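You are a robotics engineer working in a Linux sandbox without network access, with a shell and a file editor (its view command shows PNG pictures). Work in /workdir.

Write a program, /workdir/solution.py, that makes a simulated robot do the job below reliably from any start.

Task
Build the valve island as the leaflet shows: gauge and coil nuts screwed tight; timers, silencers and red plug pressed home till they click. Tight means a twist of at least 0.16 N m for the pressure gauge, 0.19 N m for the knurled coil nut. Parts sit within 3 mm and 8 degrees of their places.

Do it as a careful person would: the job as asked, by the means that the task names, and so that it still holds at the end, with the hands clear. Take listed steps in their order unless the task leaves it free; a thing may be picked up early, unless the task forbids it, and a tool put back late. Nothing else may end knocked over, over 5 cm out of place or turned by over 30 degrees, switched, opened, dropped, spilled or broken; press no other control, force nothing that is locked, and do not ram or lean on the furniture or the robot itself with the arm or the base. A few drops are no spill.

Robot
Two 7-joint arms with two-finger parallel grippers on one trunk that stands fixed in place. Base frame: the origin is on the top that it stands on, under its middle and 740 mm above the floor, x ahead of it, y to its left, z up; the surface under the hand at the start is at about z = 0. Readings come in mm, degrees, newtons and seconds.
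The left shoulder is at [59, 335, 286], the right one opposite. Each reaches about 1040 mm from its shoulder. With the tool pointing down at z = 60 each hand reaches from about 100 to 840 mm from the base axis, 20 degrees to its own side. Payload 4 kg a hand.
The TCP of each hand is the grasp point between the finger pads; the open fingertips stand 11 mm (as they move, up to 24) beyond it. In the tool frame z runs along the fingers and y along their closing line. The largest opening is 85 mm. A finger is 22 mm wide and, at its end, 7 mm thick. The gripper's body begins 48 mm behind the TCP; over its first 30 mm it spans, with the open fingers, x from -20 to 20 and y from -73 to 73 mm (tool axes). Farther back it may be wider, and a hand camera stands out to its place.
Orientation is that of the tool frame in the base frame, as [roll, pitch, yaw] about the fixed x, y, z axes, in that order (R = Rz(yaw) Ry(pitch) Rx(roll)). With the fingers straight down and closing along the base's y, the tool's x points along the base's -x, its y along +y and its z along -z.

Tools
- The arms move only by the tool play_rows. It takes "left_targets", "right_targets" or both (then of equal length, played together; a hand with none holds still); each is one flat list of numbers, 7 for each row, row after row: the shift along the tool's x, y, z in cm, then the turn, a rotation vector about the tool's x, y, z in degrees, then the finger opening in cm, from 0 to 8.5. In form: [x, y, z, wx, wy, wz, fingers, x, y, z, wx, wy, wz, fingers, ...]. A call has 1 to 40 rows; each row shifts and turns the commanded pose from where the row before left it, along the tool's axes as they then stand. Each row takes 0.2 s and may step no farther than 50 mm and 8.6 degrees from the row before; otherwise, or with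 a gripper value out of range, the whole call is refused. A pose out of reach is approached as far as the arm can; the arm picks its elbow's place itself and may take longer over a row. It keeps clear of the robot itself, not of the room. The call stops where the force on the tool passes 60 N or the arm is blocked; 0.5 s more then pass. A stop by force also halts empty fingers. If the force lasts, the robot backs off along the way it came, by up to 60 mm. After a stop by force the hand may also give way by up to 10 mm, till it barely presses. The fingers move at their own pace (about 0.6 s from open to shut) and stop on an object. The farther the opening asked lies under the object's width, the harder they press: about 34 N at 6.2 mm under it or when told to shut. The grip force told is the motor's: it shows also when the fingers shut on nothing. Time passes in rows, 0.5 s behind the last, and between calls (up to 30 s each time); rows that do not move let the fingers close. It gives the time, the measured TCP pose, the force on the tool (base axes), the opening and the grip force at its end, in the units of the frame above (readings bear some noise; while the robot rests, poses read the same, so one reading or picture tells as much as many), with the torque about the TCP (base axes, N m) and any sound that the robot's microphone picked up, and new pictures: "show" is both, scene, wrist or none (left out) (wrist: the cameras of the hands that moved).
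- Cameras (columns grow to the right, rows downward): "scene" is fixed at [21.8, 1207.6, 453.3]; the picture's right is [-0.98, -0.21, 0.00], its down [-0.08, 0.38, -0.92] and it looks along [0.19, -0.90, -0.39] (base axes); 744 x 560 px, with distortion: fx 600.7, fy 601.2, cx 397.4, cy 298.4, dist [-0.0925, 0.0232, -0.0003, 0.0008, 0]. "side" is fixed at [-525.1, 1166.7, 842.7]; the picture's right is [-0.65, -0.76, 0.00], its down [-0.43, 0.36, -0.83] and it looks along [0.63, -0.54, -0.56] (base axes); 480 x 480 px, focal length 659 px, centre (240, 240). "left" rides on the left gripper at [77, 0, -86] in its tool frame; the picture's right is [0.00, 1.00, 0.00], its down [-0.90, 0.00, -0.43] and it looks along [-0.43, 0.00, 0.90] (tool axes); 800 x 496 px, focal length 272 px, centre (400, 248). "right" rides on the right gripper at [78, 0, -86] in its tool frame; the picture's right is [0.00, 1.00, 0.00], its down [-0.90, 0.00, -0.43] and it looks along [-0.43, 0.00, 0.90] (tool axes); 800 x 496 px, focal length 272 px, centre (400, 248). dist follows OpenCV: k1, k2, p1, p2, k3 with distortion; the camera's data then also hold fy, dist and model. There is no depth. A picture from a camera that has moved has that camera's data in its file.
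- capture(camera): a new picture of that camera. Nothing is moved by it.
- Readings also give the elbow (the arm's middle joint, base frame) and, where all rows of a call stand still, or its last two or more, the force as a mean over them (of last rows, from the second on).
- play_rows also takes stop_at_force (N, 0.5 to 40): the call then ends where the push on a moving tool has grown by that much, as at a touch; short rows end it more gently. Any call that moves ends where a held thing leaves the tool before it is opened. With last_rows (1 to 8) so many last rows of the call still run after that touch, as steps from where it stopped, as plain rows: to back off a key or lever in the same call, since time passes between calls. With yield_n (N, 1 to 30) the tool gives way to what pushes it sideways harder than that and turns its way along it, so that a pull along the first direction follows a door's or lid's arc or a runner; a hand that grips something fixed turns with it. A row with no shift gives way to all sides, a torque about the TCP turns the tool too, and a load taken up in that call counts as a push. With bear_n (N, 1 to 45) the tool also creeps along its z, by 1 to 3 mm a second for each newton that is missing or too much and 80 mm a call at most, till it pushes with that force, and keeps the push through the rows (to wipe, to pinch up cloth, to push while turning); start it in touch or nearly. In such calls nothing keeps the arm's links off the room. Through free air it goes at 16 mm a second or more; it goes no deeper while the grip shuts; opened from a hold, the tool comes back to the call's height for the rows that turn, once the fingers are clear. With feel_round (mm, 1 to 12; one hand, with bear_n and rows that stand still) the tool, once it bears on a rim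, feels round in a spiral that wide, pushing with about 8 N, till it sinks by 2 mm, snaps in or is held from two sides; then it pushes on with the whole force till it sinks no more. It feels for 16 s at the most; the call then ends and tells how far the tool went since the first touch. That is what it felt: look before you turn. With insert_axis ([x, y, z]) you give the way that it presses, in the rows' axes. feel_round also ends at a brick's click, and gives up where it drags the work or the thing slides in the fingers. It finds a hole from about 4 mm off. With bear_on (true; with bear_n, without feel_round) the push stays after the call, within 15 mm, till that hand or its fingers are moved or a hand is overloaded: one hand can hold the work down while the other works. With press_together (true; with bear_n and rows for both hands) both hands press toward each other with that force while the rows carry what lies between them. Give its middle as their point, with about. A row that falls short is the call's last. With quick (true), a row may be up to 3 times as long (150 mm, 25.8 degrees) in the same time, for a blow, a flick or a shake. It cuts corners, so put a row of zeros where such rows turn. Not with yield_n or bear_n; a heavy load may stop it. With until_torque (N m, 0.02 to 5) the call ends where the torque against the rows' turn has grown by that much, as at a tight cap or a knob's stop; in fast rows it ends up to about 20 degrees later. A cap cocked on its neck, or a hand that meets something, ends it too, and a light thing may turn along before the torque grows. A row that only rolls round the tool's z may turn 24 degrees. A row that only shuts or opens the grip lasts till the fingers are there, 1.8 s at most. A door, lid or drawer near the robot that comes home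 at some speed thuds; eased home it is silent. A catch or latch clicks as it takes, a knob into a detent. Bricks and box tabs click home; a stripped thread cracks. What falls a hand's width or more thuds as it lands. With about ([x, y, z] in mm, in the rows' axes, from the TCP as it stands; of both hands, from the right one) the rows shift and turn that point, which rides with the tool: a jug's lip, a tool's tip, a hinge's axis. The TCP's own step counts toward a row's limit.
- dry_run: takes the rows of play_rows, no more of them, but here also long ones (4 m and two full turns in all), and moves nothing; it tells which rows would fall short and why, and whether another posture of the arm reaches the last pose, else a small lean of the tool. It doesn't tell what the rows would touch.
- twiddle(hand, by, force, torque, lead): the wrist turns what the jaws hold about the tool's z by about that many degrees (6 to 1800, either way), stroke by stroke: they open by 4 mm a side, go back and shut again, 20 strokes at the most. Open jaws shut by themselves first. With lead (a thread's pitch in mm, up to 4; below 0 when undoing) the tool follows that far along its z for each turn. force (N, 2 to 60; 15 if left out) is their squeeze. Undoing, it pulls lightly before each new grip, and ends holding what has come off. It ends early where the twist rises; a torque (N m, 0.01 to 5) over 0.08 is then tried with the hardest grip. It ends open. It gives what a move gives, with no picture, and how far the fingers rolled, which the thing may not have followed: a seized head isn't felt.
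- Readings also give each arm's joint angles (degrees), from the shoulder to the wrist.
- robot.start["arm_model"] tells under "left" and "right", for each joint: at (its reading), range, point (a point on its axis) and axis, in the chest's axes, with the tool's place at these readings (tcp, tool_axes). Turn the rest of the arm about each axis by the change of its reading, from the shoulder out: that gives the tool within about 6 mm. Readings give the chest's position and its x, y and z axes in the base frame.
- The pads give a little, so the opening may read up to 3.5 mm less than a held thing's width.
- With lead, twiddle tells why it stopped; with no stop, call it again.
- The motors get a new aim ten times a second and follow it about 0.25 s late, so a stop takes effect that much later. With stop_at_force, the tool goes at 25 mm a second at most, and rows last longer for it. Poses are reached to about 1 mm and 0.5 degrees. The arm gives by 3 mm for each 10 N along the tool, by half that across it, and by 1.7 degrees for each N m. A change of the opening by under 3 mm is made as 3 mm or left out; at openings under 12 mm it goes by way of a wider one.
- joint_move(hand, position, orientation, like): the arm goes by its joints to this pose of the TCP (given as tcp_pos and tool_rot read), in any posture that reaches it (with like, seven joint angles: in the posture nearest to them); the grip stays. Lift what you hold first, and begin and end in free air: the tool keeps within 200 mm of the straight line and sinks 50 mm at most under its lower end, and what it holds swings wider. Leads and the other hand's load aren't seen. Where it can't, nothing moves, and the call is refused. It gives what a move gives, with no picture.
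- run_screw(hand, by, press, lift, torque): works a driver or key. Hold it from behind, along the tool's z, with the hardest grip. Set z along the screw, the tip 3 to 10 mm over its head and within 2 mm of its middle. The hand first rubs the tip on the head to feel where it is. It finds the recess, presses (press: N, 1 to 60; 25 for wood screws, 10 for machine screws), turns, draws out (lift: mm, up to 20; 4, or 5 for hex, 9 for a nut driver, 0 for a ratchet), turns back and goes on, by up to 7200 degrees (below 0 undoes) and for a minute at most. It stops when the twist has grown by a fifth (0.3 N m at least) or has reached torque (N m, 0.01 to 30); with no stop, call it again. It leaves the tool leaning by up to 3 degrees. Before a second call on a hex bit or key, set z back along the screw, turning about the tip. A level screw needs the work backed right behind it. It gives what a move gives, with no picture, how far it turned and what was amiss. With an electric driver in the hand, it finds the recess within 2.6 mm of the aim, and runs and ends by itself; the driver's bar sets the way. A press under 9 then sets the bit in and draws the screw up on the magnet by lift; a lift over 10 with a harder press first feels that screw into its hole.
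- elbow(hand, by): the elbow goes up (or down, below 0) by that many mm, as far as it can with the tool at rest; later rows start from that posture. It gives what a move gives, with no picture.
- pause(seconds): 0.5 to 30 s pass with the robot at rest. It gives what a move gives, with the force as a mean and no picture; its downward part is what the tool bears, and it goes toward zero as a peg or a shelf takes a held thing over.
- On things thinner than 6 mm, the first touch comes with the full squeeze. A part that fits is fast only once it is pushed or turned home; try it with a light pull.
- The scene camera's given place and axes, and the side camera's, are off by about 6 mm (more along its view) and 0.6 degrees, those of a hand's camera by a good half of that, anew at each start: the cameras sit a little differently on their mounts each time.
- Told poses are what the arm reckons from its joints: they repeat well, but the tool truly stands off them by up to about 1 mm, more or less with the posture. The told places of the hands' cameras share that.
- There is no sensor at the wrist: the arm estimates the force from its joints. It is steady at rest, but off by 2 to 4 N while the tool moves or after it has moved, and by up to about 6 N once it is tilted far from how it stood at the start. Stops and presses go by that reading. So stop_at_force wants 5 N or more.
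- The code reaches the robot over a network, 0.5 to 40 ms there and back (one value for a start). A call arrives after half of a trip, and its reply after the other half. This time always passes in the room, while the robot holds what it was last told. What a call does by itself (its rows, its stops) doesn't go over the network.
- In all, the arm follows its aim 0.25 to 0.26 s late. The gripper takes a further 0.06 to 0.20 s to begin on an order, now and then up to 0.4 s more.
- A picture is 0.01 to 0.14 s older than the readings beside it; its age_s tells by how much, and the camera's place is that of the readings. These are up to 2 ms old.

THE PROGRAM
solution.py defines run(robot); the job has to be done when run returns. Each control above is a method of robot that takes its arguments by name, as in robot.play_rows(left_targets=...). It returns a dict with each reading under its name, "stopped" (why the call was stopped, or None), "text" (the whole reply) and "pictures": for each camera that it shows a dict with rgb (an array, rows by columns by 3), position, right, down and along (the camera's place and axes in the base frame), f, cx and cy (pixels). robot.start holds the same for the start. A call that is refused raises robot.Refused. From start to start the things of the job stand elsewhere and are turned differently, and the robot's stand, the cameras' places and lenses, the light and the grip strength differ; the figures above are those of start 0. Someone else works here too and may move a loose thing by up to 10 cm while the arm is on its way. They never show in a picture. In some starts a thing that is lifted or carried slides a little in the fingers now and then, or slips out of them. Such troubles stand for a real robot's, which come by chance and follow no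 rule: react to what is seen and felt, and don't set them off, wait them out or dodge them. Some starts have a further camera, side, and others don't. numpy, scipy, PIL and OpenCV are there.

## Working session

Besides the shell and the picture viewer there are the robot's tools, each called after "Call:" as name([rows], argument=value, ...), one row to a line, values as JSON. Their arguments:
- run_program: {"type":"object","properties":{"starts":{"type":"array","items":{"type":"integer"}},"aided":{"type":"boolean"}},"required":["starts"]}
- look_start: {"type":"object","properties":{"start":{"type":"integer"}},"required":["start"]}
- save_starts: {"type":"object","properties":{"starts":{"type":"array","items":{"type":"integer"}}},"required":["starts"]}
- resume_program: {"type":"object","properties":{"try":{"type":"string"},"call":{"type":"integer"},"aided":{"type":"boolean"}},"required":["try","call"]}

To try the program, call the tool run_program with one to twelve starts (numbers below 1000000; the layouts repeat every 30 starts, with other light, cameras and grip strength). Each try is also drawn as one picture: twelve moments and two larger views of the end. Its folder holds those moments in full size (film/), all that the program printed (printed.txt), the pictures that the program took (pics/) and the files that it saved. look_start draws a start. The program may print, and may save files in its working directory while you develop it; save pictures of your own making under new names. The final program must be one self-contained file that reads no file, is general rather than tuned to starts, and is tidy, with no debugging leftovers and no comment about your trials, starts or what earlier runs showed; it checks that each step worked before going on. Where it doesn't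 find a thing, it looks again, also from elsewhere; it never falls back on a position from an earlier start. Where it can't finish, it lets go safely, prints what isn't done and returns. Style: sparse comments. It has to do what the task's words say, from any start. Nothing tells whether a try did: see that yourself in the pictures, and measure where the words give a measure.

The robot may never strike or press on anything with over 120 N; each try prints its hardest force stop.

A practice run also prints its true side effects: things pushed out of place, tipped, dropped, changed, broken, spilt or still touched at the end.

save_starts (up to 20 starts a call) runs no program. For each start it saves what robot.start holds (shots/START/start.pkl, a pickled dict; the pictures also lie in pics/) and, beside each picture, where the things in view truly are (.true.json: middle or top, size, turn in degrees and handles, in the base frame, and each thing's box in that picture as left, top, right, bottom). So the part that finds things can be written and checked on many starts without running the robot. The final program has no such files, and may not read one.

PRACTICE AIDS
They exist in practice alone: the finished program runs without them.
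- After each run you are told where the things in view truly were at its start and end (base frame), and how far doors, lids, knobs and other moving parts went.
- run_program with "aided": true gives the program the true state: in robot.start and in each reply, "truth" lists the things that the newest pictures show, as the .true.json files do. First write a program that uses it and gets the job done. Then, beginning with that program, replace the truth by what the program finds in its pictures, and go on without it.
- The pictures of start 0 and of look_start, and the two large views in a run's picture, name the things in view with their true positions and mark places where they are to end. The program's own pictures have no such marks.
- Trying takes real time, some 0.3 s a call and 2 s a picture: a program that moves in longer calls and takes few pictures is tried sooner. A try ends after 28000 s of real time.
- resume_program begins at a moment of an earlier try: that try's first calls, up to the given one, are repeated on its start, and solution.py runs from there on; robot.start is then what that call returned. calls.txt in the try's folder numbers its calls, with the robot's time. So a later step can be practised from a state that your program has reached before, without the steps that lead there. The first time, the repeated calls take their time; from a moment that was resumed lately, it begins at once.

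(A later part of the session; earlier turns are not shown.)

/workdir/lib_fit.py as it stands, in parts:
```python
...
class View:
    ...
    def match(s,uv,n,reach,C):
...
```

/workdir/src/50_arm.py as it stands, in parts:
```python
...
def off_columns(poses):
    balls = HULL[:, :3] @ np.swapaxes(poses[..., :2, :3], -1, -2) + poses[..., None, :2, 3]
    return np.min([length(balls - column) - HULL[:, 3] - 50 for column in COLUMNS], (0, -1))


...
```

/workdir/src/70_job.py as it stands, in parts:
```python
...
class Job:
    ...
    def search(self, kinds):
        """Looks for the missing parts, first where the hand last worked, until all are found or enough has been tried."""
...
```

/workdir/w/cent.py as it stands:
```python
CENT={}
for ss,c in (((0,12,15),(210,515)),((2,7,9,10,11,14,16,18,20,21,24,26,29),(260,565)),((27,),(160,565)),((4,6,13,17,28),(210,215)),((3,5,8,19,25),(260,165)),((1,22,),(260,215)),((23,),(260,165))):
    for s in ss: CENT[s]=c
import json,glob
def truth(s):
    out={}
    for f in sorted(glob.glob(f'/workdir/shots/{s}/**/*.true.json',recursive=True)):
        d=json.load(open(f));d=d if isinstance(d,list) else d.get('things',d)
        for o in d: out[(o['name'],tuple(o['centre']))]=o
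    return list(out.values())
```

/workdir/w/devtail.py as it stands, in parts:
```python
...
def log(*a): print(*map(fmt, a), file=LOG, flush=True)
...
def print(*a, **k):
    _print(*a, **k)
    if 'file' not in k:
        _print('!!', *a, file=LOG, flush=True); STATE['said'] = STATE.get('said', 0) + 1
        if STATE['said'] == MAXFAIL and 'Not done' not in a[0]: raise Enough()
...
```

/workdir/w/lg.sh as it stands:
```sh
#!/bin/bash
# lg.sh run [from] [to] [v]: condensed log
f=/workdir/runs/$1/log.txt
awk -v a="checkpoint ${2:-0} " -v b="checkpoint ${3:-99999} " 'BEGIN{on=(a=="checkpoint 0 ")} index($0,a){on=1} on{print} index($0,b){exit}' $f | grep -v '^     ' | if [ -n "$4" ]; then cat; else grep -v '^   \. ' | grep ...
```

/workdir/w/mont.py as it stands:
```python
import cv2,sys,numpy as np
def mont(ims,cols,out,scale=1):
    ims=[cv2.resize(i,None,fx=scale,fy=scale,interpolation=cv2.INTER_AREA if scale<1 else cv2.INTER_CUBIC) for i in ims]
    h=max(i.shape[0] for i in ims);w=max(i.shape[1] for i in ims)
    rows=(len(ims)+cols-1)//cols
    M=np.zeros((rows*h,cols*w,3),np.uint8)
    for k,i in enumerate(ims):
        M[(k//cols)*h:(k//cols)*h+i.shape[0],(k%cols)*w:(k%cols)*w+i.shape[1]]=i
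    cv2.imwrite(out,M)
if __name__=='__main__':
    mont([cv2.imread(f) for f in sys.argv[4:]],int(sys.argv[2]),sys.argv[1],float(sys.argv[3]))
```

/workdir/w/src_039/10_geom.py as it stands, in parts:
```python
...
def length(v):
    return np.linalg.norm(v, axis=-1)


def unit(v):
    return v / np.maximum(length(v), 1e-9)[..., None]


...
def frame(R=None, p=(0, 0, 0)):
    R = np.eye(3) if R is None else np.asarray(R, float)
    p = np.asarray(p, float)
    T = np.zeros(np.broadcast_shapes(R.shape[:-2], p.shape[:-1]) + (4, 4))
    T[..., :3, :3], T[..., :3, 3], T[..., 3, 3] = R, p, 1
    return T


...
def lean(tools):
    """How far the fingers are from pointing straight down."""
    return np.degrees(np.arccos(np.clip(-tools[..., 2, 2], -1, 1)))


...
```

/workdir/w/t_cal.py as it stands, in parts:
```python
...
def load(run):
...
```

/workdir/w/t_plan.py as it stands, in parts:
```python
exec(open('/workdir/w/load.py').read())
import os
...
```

```bash
cd /workdir && W=190 bash w/lg.sh 041_start253 0 99999 v | grep -v '^found [^s]\|^hemmed\|^trouble\|Not done\|rests\|^view' | grep -A7 '^pick' | grep -v '^--' | head -120
```

```text
pick right silencer [138.24,302.21,7.8] cost 102.16 <[140.0, 302.1, 31.7] z[-0.37, 0.07, -0.93] x[0.91, -0.18, -0.37]> [72.0,62.0,60.0,25.0,63.0,72.0] None 49 5
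   . 28 t95 r n18 [139.3,302.1,85.6] e [-0.7,0.0,-1.1] 0.3 F [1.8,-1.1,1.4] Tz 0.09 w 53.90 q [81,58,21,59,-42,74,-65]
confirm silencer [-1.42,0.1,0.02] 0.62 0.33
   . 30 t96 r n1 [137.6,302.3,72.6] e [-1.0,0.1,-1.1] 0.2 F [1.2,0.0,-0.2] Tz 0.17 w 53.90 q [81,59,21,60,-42,72,-65]
   . 31 t98 r n6 [138.6,301.3,45.6] e [0.0,-0.9,-0.1] 0.2 F [1.7,-0.8,0.7] Tz 0.11 w 53.90 q [81,61,20,61,-42,69,-64]
   . 32 t99 r n2 [139.0,302.1,36.3] e [0.4,-0.1,-0.4] 0.3 F [2.5,-0.6,0.7] Tz 0.18 w 53.90 q [81,62,20,61,-43,68,-63]
   . 33 t100 r n1 [138.9,302.2,32.5] e [0.3,0.0,0.8] 0.3 F [1.8,-1.2,1.9] Tz 0.12 w 53.90 q [81,62,20,61,-43,68,-63]
   . 34 t101 r n1 [139.9,303.7,36.6] e [1.3,1.5,4.9] 0.5 F [3.4,0.5,5.0] Tz 0.15 w 36.00 q [81,62,20,61,-43,68,-63]
pick right silencer [135.35,297.05,7.8] cost 94.74 <[140.9, 295.6, 26.2] z[-0.25, 0.07, -0.97] x[0.93, -0.27, -0.26]> [75.0,59.0,64.0,18.0,57.0,82.0] None 49 5
   . 43 t149 r n26 [140.8,295.3,81.1] e [-0.1,-0.3,-0.1] 0.6 F [2.8,-0.5,0.8] Tz 0.13 w 54.80 q [86,56,24,64,-38,68,-72]
confirm silencer [-0.5,0.38,0.07] 0.12 0.28
   . 45 t150 r n1 [141.1,295.5,79.9] e [0.7,-0.5,11.7] 0.3 F [2.4,-0.4,0.2] Tz 0.13 w 54.80 q [86,56,24,64,-38,68,-72]
   . 46 t151 r n8 [141.2,295.5,79.8] e [0.8,-0.5,39.6] 0.0 F [2.7,-0.3,-0.1] Tz 0.14 w 54.80 q [86,56,24,64,-38,68,-72]
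   . 47 t152 r n10 [141.2,295.5,79.9] e [0.8,-0.5,48.7] 0.0 F [2.6,-0.6,0.0] Tz 0.13 w 54.80 q [86,56,24,64,-38,68,-72]
   . 48 t152 r n11 [141.2,295.5,79.9] e [0.8,-0.5,53.7] 0.0 F [2.5,-0.3,0.2] Tz 0.13 w 54.80 q [86,56,24,64,-38,68,-72]
!! Trying again: the silencer can't be reached: the fingers met something.
pick right silencer [135.29,297.4,7.8] cost 145.11 <[140.8, 296.0, 26.2] z[-0.25, 0.07, -0.97] x[0.93, -0.28, -0.26]> [75.0,59.0,64.0,18.0,57.0,82.0] None 49 5
   . 56 t198 r n28 [140.4,295.8,108.2] e [-0.4,-0.2,27.0] 0.1 F [1.5,-0.9,1.1] Tz 0.13 w 54.80 q [84,54,19,62,-33,70,-76]
   . 57 t204 r n26 [209.4,316.8,122.4] e [0.2,-0.5,-1.1] 0.4 F [2.5,0.2,-0.1] Tz 0.17 w 54.80 q [64,67,-19,32,-2,88,108]
   . 58 t205 r n3 [209.0,317.4,230.3] e [-0.4,0.6,0.3] 0.2 F [3.2,-0.4,0.5] Tz 0.16 w 54.50 q [67,69,-19,7,-2,110,104]
   . 59 t208 r n10 [270.8,-76.8,332.9] e [-1.5,0.5,2.9] 0.4 F [1.5,0.6,1.0] Tz 0.17 w 54.80 q [23,15,-19,89,-9,92,138]
   . 60 t216 r n1 [272.8,-77.7,329.4] e [0.5,-0.4,-0.6] 0.4 F [0.0,-0.4,-0.4] Tz -0.08 w 54.80 q [40,4,-10,99,1,78,0]
!! Trying again: the right hand didn't get to its place.
== checkpoint 60 fitted 0 cpu 124
pick right silencer [135.29,297.4,7.8] cost 194.16 <[140.8, 296.0, 26.2] z[-0.25, 0.07, -0.97] x[0.93, -0.28, -0.26]> [75.0,59.0,64.0,18.0,57.0,82.0] None 49 5
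   . 61 t246 r n11 [142.4,298.5,83.3] e [1.6,2.5,2.1] 0.4 F [1.4,-0.4,0.2] Tz 0.05 w 54.80 q [74,55,-4,62,-14,62,-86]
confirm silencer [-0.69,-0.13,0.01] 0.37 0.32
   . 63 t247 r n1 [142.1,298.3,70.9] e [1.9,2.4,2.7] 0.4 F [2.8,0.2,-0.7] Tz 0.15 w 54.80 q [73,56,-4,63,-14,61,-85]
   . 64 t249 r n7 [141.8,297.6,57.8] e [1.6,1.7,17.6] 0.4 F [2.4,-0.4,0.2] Tz 0.21 w 54.80 q [73,57,-4,63,-14,60,-85]
   . 65 t249 r n6 [141.8,297.7,58.3] e [1.6,1.8,27.1] 0.0 F [2.1,-0.3,0.1] Tz 0.20 w 54.80 q [73,57,-4,63,-14,60,-85]
   . 66 t250 r n7 [141.8,297.7,58.2] e [1.6,1.8,32.0] 0.0 F [2.1,-0.4,0.2] Tz 0.21 w 54.80 q [73,57,-4,63,-14,60,-85]
!! Trying again: the silencer can't be reached: the fingers met something.
pick right silencer [135.05,297.5,7.8] cost 243.66 <[140.6, 296.1, 26.2] z[-0.25, 0.07, -0.97] x[0.93, -0.27, -0.26]> [75.0,59.0,64.0,18.0,57.0,82.0] None 49 5
   . 74 t293 r n6 [141.1,295.9,81.9] e [0.5,-0.2,0.7] 0.6 F [1.1,-0.6,0.6] Tz 0.08 w 54.80 q [78,55,5,63,-21,63,-82]
confirm silencer [-0.53,-0.12,0.07] 0.02 0.26
   . 76 t294 r n1 [141.0,295.9,74.9] e [0.9,-0.1,6.7] 0.7 F [1.5,-0.5,0.5] Tz 0.05 w 54.80 q [78,55,5,63,-21,63,-82]
   . 77 t295 r n7 [141.0,295.8,74.8] e [0.9,-0.2,34.6] 0.0 F [1.5,-0.6,0.5] Tz 0.04 w 54.80 q [78,55,5,63,-21,63,-82]
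   . 78 t295 r n9 [141.0,295.8,74.8] e [0.9,-0.2,43.6] 0.0 F [1.3,-0.8,0.7] Tz 0.04 w 54.80 q [78,55,5,63,-21,63,-82]
   . 79 t296 r n10 [140.9,295.6,73.5] e [0.8,-0.4,47.3] 0.0 F [1.6,-0.3,-0.2] Tz 0.10 w 54.80 q [78,56,5,63,-21,62,-82]
!! Trying again: the silencer can't be reached: the fingers met something.
pick right silencer [136.0,297.1,7.8] cost 294.44 <[141.6, 295.7, 26.2] z[-0.25, 0.07, -0.97] x[0.93, -0.27, -0.26]> [75.0,59.0,64.0,18.0,57.0,82.0] None 49 5
   . 99 t387 r n6 [141.2,295.8,81.0] e [-0.4,0.1,-0.2] 0.3 F [0.9,-0.8,0.5] Tz 0.09 w 54.80 q [75,55,-1,63,-16,63,-84]
confirm silencer [-1.3,0.24,0.09] 0.21 0.29
   . 101 t388 r n1 [141.2,295.9,79.4] e [0.9,-0.0,11.2] 0.3 F [1.8,-0.5,0.2] Tz 0.15 w 54.80 q [75,55,-1,63,-16,62,-84]
   . 102 t389 r n8 [141.2,295.8,79.1] e [0.9,-0.1,38.9] 0.0 F [1.7,-0.3,0.1] Tz 0.17 w 54.80 q [75,55,-1,63,-16,62,-84]
   . 103 t389 r n10 [141.1,295.8,77.9] e [0.8,-0.1,46.7] 0.0 F [1.8,-0.4,0.5] Tz 0.16 w 54.80 q [75,55,-1,63,-16,62,-84]
   . 104 t390 r n11 [141.1,295.9,77.9] e [0.8,-0.0,51.7] 0.0 F [1.6,-0.2,0.5] Tz 0.17 w 54.80 q [75,55,-1,63,-16,62,-84]
!! Trying again: the silencer can't be reached: the fingers met something.
pick right silencer [134.86,297.28,7.8] cost 345.20 <[140.4, 295.9, 26.2] z[-0.25, 0.07, -0.97] x[0.93, -0.27, -0.26]> [75.0,59.0,64.0,18.0,57.0,82.0] None 49 5
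   . 112 t437 r n26 [142.0,296.6,83.1] e [1.6,0.7,1.9] 5.0 F [3.1,-1.0,-0.5] Tz 0.09 w 54.80 q [73,55,-4,62,-13,63,-81]
   . 113 t443 r n26 [214.7,297.1,122.0] e [0.9,0.0,-0.7] 0.2 F [3.0,-1.2,0.5] Tz 0.07 w 54.80 q [55,68,-46,40,22,86,100]
!! Trying again: the right hand didn't get to its place.
   . 114 t444 r n2 [213.6,296.9,177.3] e [-0.2,-0.2,-0.4] 0.3 F [2.2,-0.6,-0.5] Tz 0.07 w 54.80 q [57,65,-46,34,21,93,99]
== checkpoint 114 fitted 0 cpu 302
pick right silencer [134.86,297.28,7.8] cost 395.18 <[140.4, 295.9, 26.2] z[-0.25, 0.07, -0.97] x[0.93, -0.27, -0.26]> [75.0,59.0,64.0,18.0,57.0,82.0] None 49 5
   . 115 t480 r n26 [142.1,296.4,82.2] e [1.7,0.5,1.0] 3.9 F [2.2,0.6,0.2] Tz 0.25 w 54.80 q [72,56,-7,62,-10,63,-84]
confirm silencer [-0.1,-0.33,0.01] 0.12 0.33
   . 117 t483 r n1 [140.4,296.0,69.2] e [0.1,0.5,1.0] 0.2 F [1.8,0.0,-0.1] Tz 0.25 w 54.80 q [96,62,48,64,-58,77,-62]
   . 118 t483 r n6 [140.8,295.9,68.4] e [0.5,0.4,28.2] 0.2 F [2.3,-0.2,0.3] Tz 0.24 w 54.80 q [95,62,48,64,-58,77,-62]
   . 119 t486 r n8 [140.5,295.8,54.8] e [0.2,0.3,23.6] 0.1 F [2.1,-0.5,0.0] Tz 0.08 w 54.80 q [102,74,75,65,-82,92,-56]
   . 120 t486 r n6 [140.7,295.8,54.9] e [0.4,0.3,28.7] 0.0 F [2.0,-0.6,-0.1] Tz 0.07 w 54.80 q [102,74,75,65,-82,92,-56]
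!! Trying again: the silencer can't be reached: the fingers met something.
pick right silencer [135.29,297.46,7.8] cost 444.24 <[140.8, 296.1, 26.2] z[-0.25, 0.07, -0.97] x[0.93, -0.27, -0.26]> [75.0,59.0,64.0,18.0,57.0,82.0] None 49 5
   . 143 t573 r n12 [140.5,295.8,81.5] e [-0.3,-0.3,0.3] 0.4 F [3.3,-0.2,0.0] Tz 0.09 w 54.80 q [78,55,7,63,-24,64,-80]
confirm silencer [-0.71,-0.17,0.05] 0.04 0.24
   . 145 t574 r n1 [140.3,295.4,78.9] e [0.2,-0.5,10.7] 0.4 F [3.4,0.0,0.4] Tz 0.12 w 54.80 q [78,55,7,63,-24,64,-80]
   . 146 t575 r n8 [140.3,295.4,78.9] e [0.2,-0.5,38.7] 0.1 F [3.3,-0.1,0.5] Tz 0.12 w 54.80 q [78,55,7,63,-24,64,-80]
   . 147 t576 r n10 [140.3,295.4,78.9] e [0.2,-0.5,47.7] 0.0 F [3.4,-0.2,0.6] Tz 0.12 w 54.80 q [78,55,7,63,-24,64,-80]
   . 148 t576 r n11 [140.3,295.4,78.8] e [0.2,-0.5,52.6] 0.0 F [3.4,-0.1,0.4] Tz 0.12 w 54.80 q [78,55,7,63,-24,64,-80]
!! Trying again: the silencer can't be reached: the fingers met something.
pick right silencer [136.26,296.91,7.8] cost 491.68 <[140.6, 295.9, 26.2] z[-0.25, 0.07, -0.97] x[0.93, -0.27, -0.26]> [75.0,60.0,64.0,18.0,57.0,81.0] None 49 5
   . 162 t647 r n15 [143.6,296.2,82.6] e [3.0,0.3,1.4] 4.9 F [2.5,-1.3,0.2] Tz 0.08 w 54.80 q [78,54,6,64,-21,62,-76]
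   . 163 t651 r n15 [200.1,302.9,121.9] e [0.2,0.1,-0.7] 0.3 F [2.8,0.0,-0.8] Tz 0.09 w 54.80 q [67,44,-14,81,7,37,10]
!! Trying again: the right hand didn't get to its place.
   . 164 t652 r n2 [200.3,301.7,176.2] e [0.4,-1.1,-1.4] 0.4 F [1.2,-1.6,-1.6] Tz -0.01 w 54.50 q [66,41,-15,77,6,44,10]
== checkpoint 164 fitted 0 cpu 447
   . 165 t653 r n3 [170.8,235.8,124.6] e [-0.5,0.9,1.0] 0.4 F [2.6,-0.4,-1.3] Tz 0.18 w 54.80 q [68,36,-14,98,8,27,7]
   . 167 t655 r n8 [279.9,331.2,123.4] e [-0.2,0.5,-0.4] 0.3 F [2.0,0.5,-0.4] Tz 0.04 w 54.80 q [54,67,-37,37,14,78,79]
pick right silencer [135.07,297.37,7.8] cost 544.03 <[140.6, 296.0, 26.2] z[-0.25, 0.07, -0.97] x[0.93, -0.27, -0.26]> [75.0,59.0,64.0,18.0,57.0,82.0] None 49 5
   . 177 t713 r n18 [140.8,296.1,81.8] e [0.2,0.1,0.6] 0.5 F [3.7,-0.6,0.1] Tz 0.17 w 54.80 q [73,55,-5,63,-12,62,-86]
confirm silencer [-0.63,-0.18,0.03] 0.17 0.32
   . 179 t714 r n1 [140.6,295.6,78.8] e [0.6,-0.2,10.6] 0.4 F [3.6,-1.2,-0.3] Tz 0.14 w 54.80 q [73,55,-5,63,-12,61,-86]
   . 180 t715 r n8 [140.5,295.7,78.0] e [0.5,-0.1,37.8] 0.0 F [3.3,-0.6,0.5] Tz 0.13 w 54.80 q [73,55,-5,63,-12,61,-86]
   . 181 t721 r n10 [140.5,295.8,41.5] e [0.5,0.0,10.3] 0.1 F [3.1,-0.7,0.3] Tz 0.06 w 54.80 q [103,76,75,66,-83,91,-55]
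   . 182 t723 r n4 [140.5,296.2,25.9] e [0.5,0.4,-0.3] 0.0 F [3.3,-0.6,-0.9] Tz 0.17 w 54.80 q [103,77,75,66,-84,90,-55]
   . 183 t724 r n1 [140.3,296.3,25.9] e [0.3,0.5,-0.3] 0.0 F [3.2,-0.7,-0.7] Tz 0.16 w 50.80 q [103,77,75,66,-84,90,-55]
```

```bash
cd /workdir && W=190 bash w/lg.sh 041_start313 0 99999 v | grep -v '^found [^s]\|^hemmed\|^trouble\|Not done\|rests\|^view' | grep -A14 '^pick' | grep -v '^--' | head -60; grep '^inspect' runs/041_start313/log.txt | cut -c1-120
```

```text
pick right silencer [137.66,301.13,7.8] cost 102.17 <[139.4, 301.0, 31.7] z[-0.37, 0.07, -0.93] x[0.91, -0.17, -0.37]> [72.0,62.0,59.0,25.0,64.0,71.0] None 49 5
   . 40 t151 r n8 [139.3,301.2,86.3] e [-0.1,0.2,-0.4] 0.4 F [0.9,1.0,-0.4] Tz 0.15 w 54.30 q [82,59,24,58,-44,76,-64]
confirm silencer [-1.01,1.44,0.06] 0.36 0.25
pick right silencer [136.65,302.56,7.8] cost 166.76 <[134.5, 302.7, 31.7] z[-0.37, 0.03, -0.93] x[0.92, -0.06, -0.37]> [73.0,64.0,55.0,23.0,68.0,67.0] None 49 5
   . 42 t155 r n6 [135.5,302.9,87.0] e [1.0,0.2,0.3] 0.5 F [0.1,-1.2,0.1] Tz 0.04 w 54.00 q [82,61,24,54,-43,79,-59]
confirm silencer [-0.03,0.32,0.01] 0.18 0.30
   . 44 t156 r n1 [135.5,303.1,74.0] e [1.1,0.1,0.3] 0.6 F [-0.4,-0.2,-0.3] Tz 0.02 w 54.00 q [82,62,24,55,-43,78,-59]
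   . 45 t158 r n6 [134.8,302.9,55.4] e [0.4,-0.1,9.7] 0.4 F [0.9,1.1,0.4] Tz 0.23 w 54.00 q [82,63,23,55,-43,76,-58]
   . 46 t159 r n4 [133.9,302.6,53.5] e [-0.5,-0.4,16.8] 0.1 F [0.9,1.7,1.2] Tz 0.26 w 54.00 q [82,63,23,56,-43,76,-58]
   . 47 t161 r n5 [134.4,303.1,33.4] e [-0.0,0.1,1.7] 0.0 F [-0.3,-0.2,-0.4] Tz 0.11 w 54.30 q [82,65,22,56,-44,74,-57]
   . 48 t163 r n1 [134.4,303.3,33.6] e [-0.0,0.3,1.9] 0.1 F [-0.1,-0.3,-0.1] Tz 0.09 w 49.70 q [82,65,22,56,-44,74,-57]
put False <[260.4, 50.0, 7.8] z[1.0, -0.0, 0.0] x[-0.0, 0.0, 1.0]> cost 56.84 <[284.7, 58.9, 32.2] z[-0.0, 0.12, -0.99] x[-0.0, -0.99, -0.12]> [57.0,39.0,112.0,9.0,24.0,139.0]
   . 49 t166 r n18 [134.6,303.7,46.5] e [-150.1,244.8,-30.7] 87.4 F [-0.1,0.7,-1.0] Tz 0.08 w 49.70 q [82,64,24,56,-45,76,-57]
   . 50 t166 r n1 [134.2,303.4,34.8] e [-0.2,0.1,1.2] 0.2 F [0.4,0.3,0.0] Tz 0.09 w 49.70 q [82,65,24,56,-45,74,-56]
!! Trying again: the right hand didn't get to its place.
put False <[309.7, -24.4, 7.8] z[0.0, 1.0, 0.0] x[-0.0, -0.0, 1.0]> cost 58.94 <[300.8, -0.0, 32.2] z[-0.12, -0.0, -0.99] x[0.99, -0.0, -0.12]> [50.0,40.0,109.0,9.0,36.0,42.0]
   . 51 t169 r n15 [134.6,302.8,46.7] e [-166.2,302.8,-30.5] 15.5 F [0.6,1.6,0.2] Tz 0.14 w 49.70 q [82,64,24,56,-44,75,-57]
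   . 52 t170 r n1 [133.6,303.4,35.3] e [-0.6,0.0,0.5] 0.2 F [-0.2,-0.2,-0.1] Tz 0.01 w 36.70 q [82,65,24,56,-45,75,-57] STOP the held thing left the tool; the co
inspect silencer [365.58,-47.2,9.79] [366.24,-47.02,9.8] 0.02
inspect silencer [228.13,-40.18,18.71] [237.44,-34.84,18.71] 0.06
inspect silencer [182.04,371.15,29.29] [182.27,371.33,29.28] 0.00
inspect silencer [150.38,-90.14,7.8] [150.38,-90.14,7.8] 0.00
inspect silencer [271.31,-51.02,4.83] [263.11,-46.33,4.83] 0.03
```

```bash
cd /workdir && cat > w/t_col.py <<'EOF'
exec(open('/workdir/w/load.py').read())
import re
def parse(s):
    m=re.search(r'<(\[.*?\]) z(\[.*?\]) x(\[.*?\])>',s); p,z,x=(np.array(eval(g)) for g in m.groups()); z=unit(z); x=unit(x-z*(x@z))
    return frame(np.column_stack([x,np.cross(z,x),z]),p)
rows=[]
for f in sorted(glob.glob('/workdir/runs/03[1-9]_*/log.txt')+glob.glob('/workdir/runs/04*/log.txt')+glob.glob('/workdir/runs/02[34]_*/log.txt')):
    L=[l for l in open(f) if not l.startswith('     ')]
    for i,l in enumerate(L):
        if l.startswith('pick') or l.startswith('put'):
            cost=float(re.search(r'cost ([\d.]+)',l)[1])
            if cost>=1000: continue
            T=parse(l[l.index('cost'):]); off=off_columns(T)
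            if off>22: continue
            out='?'; blocked=0
            for k in L[i+1:]:
                m=re.match(r'   \. .* e (\[.*?\]) ([\d.]+) F (\[.*?\])',k)
                if m and length(np.array(eval(m[1])))>7 and 'STOP' not in k: blocked+=1
                if k.startswith('!!'): out=k[17:60].strip(); break
                if k.startswith(('pick','put','==')): out=k[:4]; break
            rows.append((off,f.split('/')[3],l.split()[0:3],T[:3,3].round(),lean(T).round(),blocked,out))
for r in sorted(rows,key=lambda r:r[0]): print('%.1f'%r[0],r[1],' '.join(r[2])[:22],*r[3:])
EOF
python w/t_col.py
```

```text
0.2 038_start73 pick right silencer [170. 339.  27.] 0.0 0 the silencer can't be reached: the fingers
0.2 031_start47 pick right timer [179. 354.  41.] 0.0 1 the right hand didn't get to its place.
0.2 038_start80 pick left timer [118. 253.  37.] 43.0 0 put 
0.7 037_start107 put True <[166.6, [151. 236.  62.] 30.0 1 ?
0.8 024_start20 pick left timer [120. 254.  37.] 43.0 0 put 
0.9 032_start42 pick right coil [ 19. 233.  28.] 45.0 1 the right hand didn't get to its place.
1.1 037_start77 put True <[167.2, [152. 236.  63.] 30.0 1 ?
1.2 031_start34 put True <[167.0, [152. 236.  63.] 30.0 1 ?
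1.3 031_start36 put True <[167.0, [152. 236.  64.] 30.0 1 ?
1.3 037_start66 put True <[167.2, [152. 236.  63.] 30.0 1 ?
1.4 037_start64 put True <[167.2, [152. 236.  63.] 30.0 2 the right hand didn't get to its place.
1.4 031_start58 put True <[167.2, [152. 236.  63.] 30.0 1 ?
1.9 041_start253 pick right silencer [140. 296.  26.] 15.0 0 the right hand didn't get to its place.
1.9 041_start253 pick right silencer [140. 296.  26.] 15.0 3 the silencer can't be reached: the fingers
2.0 041_start253 pick right silencer [141. 296.  26.] 15.0 3 the silencer can't be reached: the fingers
2.1 041_start253 pick right silencer [141. 296.  26.] 15.0 3 put 
2.1 041_start253 pick right silencer [141. 296.  26.] 15.0 0 the right hand didn't get to its place.
2.2 041_start253 pick right silencer [141. 296.  26.] 15.0 1 the right hand didn't get to its place.
2.2 041_start253 pick right silencer [141. 296.  26.] 15.0 3 the silencer can't be reached: the fingers
2.2 041_start253 pick right silencer [141. 296.  26.] 15.0 4 the silencer can't be reached: the fingers
2.5 041_start253 pick right silencer [141. 296.  26.] 15.0 4 the silencer can't be reached: the fingers
3.1 041_start253 pick right silencer [142. 296.  26.] 15.0 4 the silencer can't be reached: the fingers
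3.8 041_start223 pick right silencer [142. 294.  26.] 15.0 0 put 
3.8 038_start72 pick right coil [ 19. 230.  28.] 45.0 1 the right hand didn't get to its place.
5.0 038_start73 pick right silencer [141. 289.  26.] 15.0 0 put 
6.3 041_start313 pick right silencer [134. 303.  32.] 22.0 2 put 
6.7 041_start133 pick right silencer [135. 302.  32.] 22.0 0 pick
7.0 041_start133 pick right silencer [136. 304.  32.] 22.0 2 the right hand didn't get to its place.
7.0 041_start133 pick right silencer [136. 304.  32.] 22.0 0 pick
7.2 024_start22 put True <[216.4, [199. 278.  67.] 45.0 1 == c
7.3 040_start163 pick right silencer [135. 301.  32.] 22.0 3 the silencer can't be reached: the fingers
7.4 038_start82 put True <[217.5, [200. 278.  67.] 45.0 1 == c
7.5 040_start163 pick right silencer [132. 295.  27.] 22.0 0 put 
7.5 035_start61 put True <[217.4, [200. 278.  68.] 45.0 1 the right hand didn't get to its place.
7.5 023_start1 put True <[217.2, [200. 279.  67.] 45.0 1 the right hand didn't get to its place.
7.6 035_start52 put True <[216.9, [200. 278.  66.] 45.0 1 == c
7.9 032_start35 pick right coil [135. 236.  32.] 15.0 0 put 
7.9 041_start133 pick right silencer [136. 302.  32.] 22.0 0 pick
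8.0 031_start31 put True <[217.4, [200. 278.  67.] 45.0 1 the right hand didn't get to its place.
8.1 041_start133 pick right silencer [136. 302.  32.] 22.0 0 pick
8.3 037_start65 pick right coil [134. 235.  32.] 15.0 0 put 
8.7 037_start77 pick right pressure [175. 456.  39.] 22.0 0 pick
8.7 023_start5 pick right coil [134. 236.  32.] 15.0 0 put 
10.0 038_start73 pick right silencer [171. 338.  29.] 15.0 0 put 
10.5 040_start193 pick right silencer [138. 302.  32.] 22.0 0 put 
11.1 041_start133 pick right silencer [138. 301.  32.] 22.0 0 pick
11.1 037_start67 pick left coil [168. 267.  28.] 45.0 0 put 
11.4 041_start163 pick right silencer [137. 296.  27.] 22.0 0 put 
11.4 040_start193 pick right silencer [139. 302.  32.] 22.0 0 pick
11.5 041_start133 pick right silencer [139. 302.  32.] 22.0 0 pick
11.5 031_start37 pick left coil [168. 268.  28.] 45.0 0 put 
11.7 031_start47 pick right pressure [176. 463.  33.] 22.0 0 put 
11.8 032_start37 pick left coil [168. 269.  28.] 45.0 0 put 
11.8 032_start35 pick right pressure [121. 271.  33.] 22.0 0 put 
11.9 041_start313 pick right silencer [139. 301.  32.] 22.0 0 pick
11.9 037_start66 pick right coil [ 82. 238.  24.] 31.0 0 put 
12.1 041_start253 pick right silencer [140. 302.  32.] 22.0 0 the silencer isn't between the fingers.
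12.1 041_start163 pick right silencer [140. 301.  32.] 22.0 0 the silencer isn't between the fingers.
12.2 031_start38 pick right pressure [132. 262.  41.] 14.0 0 put 
12.2 037_start107 pick right pressure [176. 464.  33.] 22.0 0 the right hand didn't get to its place.
12.2 031_start43 pick right silencer [140. 301.  32.] 22.0 1 the right hand didn't get to its place.
12.2 031_start43 pick right silencer [140. 301.  32.] 22.0 0 the silencer isn't between the fingers.
12.2 040_start163 pick right silencer [140. 302.  32.] 22.0 0 the silencer isn't between the fingers.
12.3 023_start13 pick right silencer [140. 301.  32.] 22.0 0 put 
12.4 032_start47 pick right pressure [175. 467.  28.] 22.0 0 the right hand didn't get to its place.
12.4 041_start283 pick right silencer [140. 301.  32.] 22.0 0 put 
12.4 041_start343 pick right silencer [140. 301.  32.] 22.0 0 put 
12.4 031_start43 pick right silencer [164. 343.  28.] 8.0 0 put 
12.5 038_start73 pick right silencer [140. 301.  32.] 22.0 0 the silencer isn't between the fingers.
12.5 023_start13 pick right silencer [165. 343.  28.] 8.0 0 put 
12.5 031_start36 pick right coil [ 82. 238.  24.] 30.0 0 put 
12.6 041_start223 pick right silencer [140. 301.  32.] 22.0 0 the silencer isn't between the fingers.
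12.6 024_start19 pick right timer [ 87. 237.  30.] 15.0 0 put 
12.7 023_start7 pick left coil [169. 267.  28.] 45.0 0 put 
13.0 041_start133 pick right silencer [163. 343.  29.] 15.0 0 put 
13.0 037_start68 pick right pressure [133. 262.  41.] 14.0 0 put 
13.2 038_start79 put True <[301.8, [287. 221.  96.] 45.0 0 == c
13.3 038_start73 pick right silencer [139. 295.  32.] 22.0 0 the silencer isn't between the fingers.
13.4 038_start73 pick right silencer [139. 295.  32.] 22.0 0 the silencer isn't where it was seen.
13.5 031_start43 pick right silencer [138. 295.  27.] 22.0 0 put 
13.6 040_start223 pick right silencer [141. 300.  32.] 22.0 0 the silencer isn't between the fingers.
14.2 035_start49 pick right timer [ 87. 235.  30.] 15.0 0 put 
14.5 037_start65 pick right pressure [159. 317.  41.] 15.0 0 put 
14.9 038_start79 pick right timer [ 87. 235.  30.] 15.0 0 put 
15.1 023_start5 pick right pressure [160. 319.  41.] 15.0 0 put 
15.1 037_start77 pick right pressure [176. 467.  28.] 22.0 3 the pressure gauge can't be reached: the fi
15.4 031_start58 pick right coil [ 92. 214.  36.] 15.0 0 put 
15.5 040_start223 pick right silencer [135. 295.  27.] 30.0 0 the silencer isn't where it was seen.
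15.7 032_start35 pick right pressure [160. 318.  40.] 15.0 0 put 
15.8 031_start42 pick right coil [ 10. 230.  30.] 30.0 0 put 
16.8 031_start38 pick right silencer [177. 396.  26.] 15.0 0 put 
16.8 023_start1 put True <[216.6, [196. 240.  60.] 45.0 2 ?
17.0 037_start107 put True <[166.8, [176. 305.  66.] 45.0 0 == c
17.1 031_start47 put True <[166.9, [177. 305.  67.] 45.0 1 == c
17.1 031_start34 put True <[167.0, [177. 305.  68.] 45.0 0 == c
17.2 033_start47 put True <[166.9, [177. 306.  67.] 45.0 0 == c
17.3 037_start64 put True <[167.2, [177. 305.  67.] 45.0 0 == c
17.3 037_start66 put True <[167.3, [177. 304.  67.] 45.0 0 == c
17.5 031_start58 put True <[167.2, [177. 305.  68.] 45.0 0 == c
17.5 038_start73 put True <[167.4, [177. 305.  67.] 45.0 0 == c
17.6 031_start36 put True <[167.1, [177. 305.  68.] 45.0 1 == c
17.6 031_start43 put True <[167.3, [177. 305.  67.] 45.0 0 == c
18.0 023_start13 put True <[167.6, [178. 306.  67.] 45.0 0 == c
18.3 035_start48 pick right timer [128. 248.  34.] 15.0 0 put 
18.3 037_start77 put True <[167.4, [178. 306.  67.] 45.0 0 == c
18.9 024_start18 pick right timer [128. 248.  34.] 15.0 0 put 
19.2 024_start23 pick right silencer [246. 298.  29.] 15.0 1 the right hand didn't get to its place.
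19.2 031_start31 put True <[217.5, [197. 240.  60.] 45.0 1 ?
19.2 035_start61 put True <[217.2, [196. 240.  61.] 45.0 2 ?
19.2 038_start82 put True <[217.3, [197. 240.  60.] 45.0 2 ?
19.3 038_start78 pick right timer [129. 248.  34.] 15.0 0 put 
19.3 035_start52 put True <[216.9, [196. 240.  60.] 45.0 1 ?
19.4 035_start49 put True <[217.1, [196. 232.  63.] 60.0 1 == c
19.6 035_start55 pick right silencer [130. 264.  29.] 29.0 0 put 
19.6 024_start22 put True <[216.4, [196. 239.  61.] 45.0 1 ?
19.7 023_start13 pick right silencer [181. 252.  62.] 30.0 0 put 
19.7 024_start25 pick right silencer [128. 263.  29.] 30.0 0 put 
20.5 037_start68 pick right silencer [183. 392.  26.] 15.0 0 put 
20.8 024_start23 pick right silencer [246. 298.  29.] 15.0 0 put 
20.9 035_start61 put True <[217.4, [206. 276.  70.] 30.0 1 == c
21.0 023_start1 put True <[217.2, [206. 277.  69.] 30.0 1 == c
21.0 032_start46 pick left timer [157. 378.  27.] 45.0 0 put 
21.4 038_start76 pick left timer [158. 377.  28.] 45.0 0 put 
21.7 031_start31 put True <[217.4, [206. 277.  70.] 30.0 1 == c
21.8 038_start83 pick right silencer [247. 298.  29.] 15.0 0 put 
21.8 023_start16 pick left timer [158. 377.  27.] 45.0 0 put 
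```

```bash
cd /workdir && W=190 bash w/lg.sh 041_start313 | grep -v '^found [^s]\|^hemmed\|^trouble\|Not done\|rests' | sed -n '12,60p'; python - <<'EOF'
import pickle,glob
for f in sorted(glob.glob('/workdir/runs/041_start313/view*.pkl'))[15:60]:
    d=pickle.load(open(f,'rb')); print(f[-7:-4],[ (o['centre'],o['tilt']) for o in d['truth'] or [] if 'silencer' in o['name'] and o['centre'][0]!=169])
EOF
```

```text
confirm silencer [-1.01,1.44,0.06] 0.36 0.25
pick right silencer [136.65,302.56,7.8] cost 166.76 <[134.5, 302.7, 31.7] z[-0.37, 0.03, -0.93] x[0.92, -0.06, -0.37]> [73.0,64.0,55.0,23.0,68.0,67.0] None 49 5
confirm silencer [-0.03,0.32,0.01] 0.18 0.30
put False <[260.4, 50.0, 7.8] z[1.0, -0.0, 0.0] x[-0.0, 0.0, 1.0]> cost 56.84 <[284.7, 58.9, 32.2] z[-0.0, 0.12, -0.99] x[-0.0, -0.99, -0.12]> [57.0,39.0,112.0,9.0,24.0,139.0]
!! Trying again: the right hand didn't get to its place.
put False <[309.7, -24.4, 7.8] z[0.0, 1.0, 0.0] x[-0.0, -0.0, 1.0]> cost 58.94 <[300.8, -0.0, 32.2] z[-0.12, -0.0, -0.99] x[0.99, -0.0, -0.12]> [50.0,40.0,109.0,9.0,36.0,42.0]
== checkpoint 52 fitted 0 cpu 91
inspect silencer [365.58,-47.2,9.79] [366.24,-47.02,9.8] 0.02
!! Trying again: not every part has been seen.
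== checkpoint 79 fitted 0 cpu 136
inspect silencer [228.13,-40.18,18.71] [237.44,-34.84,18.71] 0.06
inspect silencer [182.04,371.15,29.29] [182.27,371.33,29.28] 0.00
!! Trying again: not every part has been seen.
== checkpoint 107 fitted 0 cpu 190
inspect silencer [150.38,-90.14,7.8] [150.38,-90.14,7.8] 0.00
!! Trying again: not every part has been seen.
== checkpoint 133 fitted 0 cpu 245
found silencer [168.03,340.34,7.8] <[149.5, 356.2, 7.8] z[0.76, -0.65, 0.0] x[0.0, 0.0, 1.0]> 0.46
!! Trying again: not every part has been seen.
== checkpoint 157 fitted 0 cpu 334
!! Trying again: not every part has been seen.
== checkpoint 181 fitted 0 cpu 389
inspect silencer [271.31,-51.02,4.83] [263.11,-46.33,4.83] 0.03
!! Trying again: not every part has been seen.
== checkpoint 208 fitted 0 cpu 445
found silencer [59.25,156.63,24.4] <[59.3, 156.8, 48.7] z[-0.0, -0.01, -1.0] x[-1.0, 0.0, 0.0]> 0.52
found silencer [168.44,340.22,7.8] <[149.9, 356.0, 7.8] z[0.76, -0.65, 0.0] x[-0.0, -0.0, 1.0]> 0.48
== checkpoint 221 fitted 0 cpu 500
016 [([138.0, 302.0, 8.0], 90)]
017 [([138.0, 302.0, 8.0], 90)]
018 [([138.0, 302.0, 8.0], 90)]
019 [([138.0, 302.0, 8.0], 90)]
020 [([138.0, 302.0, 8.0], 90)]
021 [([226.0, 265.0, 191.0], 92)]
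022 [([-10.0, 226.0, 116.0], 90)]
023 [([357.0, -30.0, 101.0], 93)]
024 [([232.0, 328.0, 100.0], 93)]
025 [([192.0, 292.0, 113.0], 90)]
026 [([346.0, 371.0, 114.0], 89)]
027 [([153.0, -63.0, 181.0], 93)]
028 [([61.0, 79.0, 102.0], 93)]
029 [([353.0, -41.0, 124.0], 90)]
030 [([82.0, -35.0, 180.0], 93)]
031 [([394.0, 192.0, 111.0], 91)]
032 [([242.0, 370.0, 180.0], 93)]
033 [([401.0, 389.0, 101.0], 93)]
034 [([158.0, 163.0, 101.0], 93)]
035 [([6.0, 202.0, 185.0], 90)]
036 [([13.0, 190.0, 114.0], 89)]
037 [([196.0, 404.0, 100.0], 91)]
038 [([410.0, 74.0, 102.0], 91)]
039 [([209.0, -32.0, 100.0], 91)]
040 [([185.0, -57.0, 180.0], 90)]
041 [([217.0, 385.0, 101.0], 91)]
042 [([226.0, -24.0, 134.0], 89)]
043 [([413.0, 37.0, 113.0], 90)]
044 [([86.0, -40.0, 179.0], 90)]
045 [([46.0, 195.0, 112.0], 90)]
046 [([212.0, 329.0, 131.0], 90)]
047 [([359.0, 331.0, 101.0], 90)]
048 [([167.0, 256.0, 101.0], 90)]
049 [([215.0, 325.0, 180.0], 90)]
050 [([397.0, -12.0, 112.0], 90)]
051 [([15.0, 218.0, 114.0], 90)]
052 [([17.0, 218.0, 112.0], 90)]
053 [([198.0, -56.0, 180.0], 90)]
054 [([227.0, 381.0, 99.0], 90)]
055 [([415.0, 381.0, 101.0], 90)]
056 [([168.0, -85.0, 119.0], 90)]
057 [([81.0, -43.0, 100.0], 90)]
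058 [([0.0, 194.0, 190.0], 90)]
059 [([423.0, 60.0, 110.0], 90)]
060 [([207.0, 216.0, 111.0], 90)]
```

```bash
cd /workdir && python - <<'EOF'
import glob,re
for f in sorted(glob.glob('/workdir/runs/0[234]*/log.txt')):
    L=[l for l in open(f) if not l.startswith('     ')]
    for i,l in enumerate(L):
        if 'slipped out' in l or (l.startswith('   . ') and 'held thing' in l and not any('slipped out' in k for k in L[i:i+4])):
            b=[k for k in L[:i+1] if k.startswith('   . ')][-2:]; a=[k for k in L[i+1:] if k.startswith('   . ')][:2]
            w=lambda k: re.search(r' w ([\d.]+)',k)[1]
            print(f.split('/')[3],l[17:45].strip() if 'slipped' in l else 'UNTOLD',[w(k) for k in b],[w(k) for k in a],'z',re.search(r'\[.*?,.*?,(.*?)\]',b[-1])[1],'STOP' in b[-1])
EOF
grep -n -B3 -A8 'slipped out' runs/041_start343/log.txt | cut -c1-200
```

```text
023_start13 the silencer slipped out of ['50.40', '0.00'] ['0.00', '0.00'] z 123.7 True
023_start15 the coil slipped out of the ['29.90', '0.00'] ['0.00', '0.00'] z 110.2 True
023_start15 the coil slipped out of the ['29.90', '0.00'] ['0.00', '0.00'] z 108.1 True
023_start15 the timer slipped out of the ['26.60', '0.00'] ['0.00', '0.00'] z 148.0 True
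023_start2 the coil slipped out of the ['29.90', '0.00'] ['0.00', '0.00'] z 110.4 True
023_start7 the coil slipped out of the ['29.90', '0.00'] ['0.00', '0.00'] z 117.3 True
023_start7 the silencer slipped out of ['15.70', '0.00'] ['0.00', '0.00'] z 139.3 True
024_start18 the coil slipped out of the ['29.90', '0.00'] ['0.00', '0.00'] z 122.6 True
024_start18 the timer slipped out of the ['26.90', '0.00'] ['0.00', '0.00'] z 138.5 True
031_start38 the timer slipped out of the ['26.80', '0.00'] ['0.00', '0.00'] z 127.3 True
031_start38 the red plug slipped out of ['29.60', '0.00'] ['0.00', '0.00'] z 73.5 True
031_start42 the pressure gauge slipped o ['39.20', '0.00'] ['0.00', '0.00'] z 104.5 True
031_start47 the timer slipped out of the ['27.20', '0.00'] ['0.00', '0.00'] z 151.6 True
031_start51 the red plug slipped out of ['33.20', '0.00'] ['0.00', '0.00'] z 95.1 True
031_start57 the coil slipped out of the ['62.00', '0.00'] ['0.00', '0.00'] z 100.4 True
032_start30 the coil nut slipped out of ['24.80', '0.00'] ['0.00', '0.00'] z 107.0 True
032_start33 the silencer slipped out of ['15.60', '0.00'] ['0.00', '0.00'] z 275.7 True
032_start35 the pressure gauge slipped o ['39.10', '0.70'] ['0.00', '0.00'] z 112.8 True
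032_start42 the coil nut slipped out of ['24.40', '0.00'] ['0.00', '0.00'] z 109.9 True
032_start46 the red plug slipped out of ['14.10', '0.00'] ['0.00', '0.00'] z 134.4 True
032_start47 the coil nut slipped out of ['24.80', '0.00'] ['0.00', '0.00'] z 122.7 True
033_start47 the silencer slipped out of ['50.00', '0.00'] ['0.00', '0.00'] z 100.2 True
035_start49 the silencer slipped out of ['15.50', '0.00'] ['0.00', '0.00'] z 167.8 True
035_start50 the pressure gauge slipped o ['40.00', '0.00'] ['0.00', '0.00'] z 113.6 True
035_start53 the coil slipped out of the ['30.10', '0.00'] ['0.00', '0.00'] z 109.8 True
035_start54 the red plug slipped out of ['14.00', '0.00'] ['0.00', '0.00'] z 185.7 True
037_start104 the pressure gauge slipped o ['39.20', '0.00'] ['0.00', '0.00'] z 209.0 True
037_start104 the coil slipped out of the ['30.00', '0.00'] ['0.00', '0.00'] z 111.6 True
037_start63 the coil slipped out of the ['29.90', '0.00'] ['0.00', '0.00'] z 112.3 True
037_start65 the coil slipped out of the ['30.10', '0.00'] ['0.00', '0.00'] z 127.0 True
037_start68 the coil slipped out of the ['30.00', '0.00'] ['0.00', '0.00'] z 114.3 True
037_start68 the coil nut slipped out of ['24.80', '0.00'] ['0.00', '0.00'] z 91.9 True
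037_start68 the coil nut slipped out of ['26.00', '14.00'] ['14.00', '14.00'] z 24.5 True
037_start68 UNTOLD ['14.00', '0.00'] ['0.00', '0.00'] z 144.1 True
037_start68 the timer slipped out of the ['27.20', '0.00'] ['0.00', '0.00'] z 134.3 True
037_start68 the timer slipped out of the ['26.70', '0.00'] ['0.00', '0.00'] z 118.8 True
037_start69 the coil nut slipped out of ['24.50', '0.00'] ['0.00', '0.00'] z 138.9 True
037_start69 the timer slipped out of the ['27.20', '0.00'] ['0.00', '0.00'] z 112.2 True
037_start69 the silencer slipped out of ['15.60', '0.00'] ['0.00', '0.00'] z 98.4 True
037_start70 the coil nut slipped out of ['24.30', '0.00'] ['0.00', '0.00'] z 114.1 True
038_start73 UNTOLD ['54.00', '36.40'] ['54.00', '54.00'] z 34.4 True
038_start73 the coil nut slipped out of ['24.80', '0.00'] ['0.00', '0.00'] z 129.7 True
041_start313 UNTOLD ['49.70', '36.70'] ['36.70', '36.50'] z 35.3 True
041_start313 UNTOLD ['35.90', '0.00'] ['0.00', '0.00'] z 118.1 True
041_start343 the silencer slipped out of ['50.40', '22.00'] ['0.00', '0.00'] z 148.5 True
253-put False <[335.6, 0.9, 7.6] z[0.0, 1.0, 0.0] x[-0.0, -0.0, 1.0]> cost 58.86 <[330.6, 25.4, 31.0] z[-0.12, 0.05, -0.99] x[0.99, -0.11, -0.12]> [48.0,42.0,104.0,11.0,38.0,45.0]
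254-   . 33 t103 r n14 [331.7,25.4,148.5] e [1.1,0.0,72.5] 0.5 F [-1.1,-1.4,1.2] Tz 0.01 w 22.00 q [70,33,34,98,-28,61,-31] heard: thud STOP the held thing left the tool; the co
255-trouble 
256:!! Trying again: the silencer slipped out of the fingers.
257-== checkpoint 33 fitted 0 cpu 66
258-   . 34 t105 r n2 [319.5,-6.0,136.2] e [-0.1,-0.1,0.5] 0.2 F [-0.2,0.5,-0.4] Tz 0.03 w 0.00 q [63,35,30,98,-28,66,-20]
259-view 13 <[319.5, -6.0, 136.2] z[-0.26, 0.0, -0.97] x[0.97, 0.0, -0.26]> [0.08,-0.03,-0.0] [-0.24,2.18,-0.01]
260-   . 36 t107 r n10 [279.6,59.5,112.6] e [0.3,-0.1,-0.1] 0.2 F [0.8,0.2,-1.7] Tz -0.12 w 0.00 q [103,51,57,92,-25,66,-103]
261-view 14 <[279.6, 59.5, 112.6] z[0.17, -0.3, -0.94] x[0.47, -0.81, 0.34]> [-0.03,0.01,0.04] [-0.17,2.44,-0.46]
262-   . 38 t110 r n1 [279.7,59.3,112.5] e [0.4,-0.3,-0.2] 0.1 F [0.5,0.2,-1.0] Tz 0.00 w 0.00 q [84,41,22,91,2,62,-127]
263-   . 39 t112 r n9 [315.9,-8.4,135.7] e [0.1,0.1,-0.0] 0.3 F [0.3,1.1,-1.0] Tz -0.04 w 0.00 q [70,20,26,123,-28,26,-142]
264-view 15 <[315.9, -8.4, 135.7] z[0.13, 0.22, -0.97] x[-0.48, -0.84, -0.26]> [-0.02,0.05,-0.04] [0.42,0.2,0.14]
```

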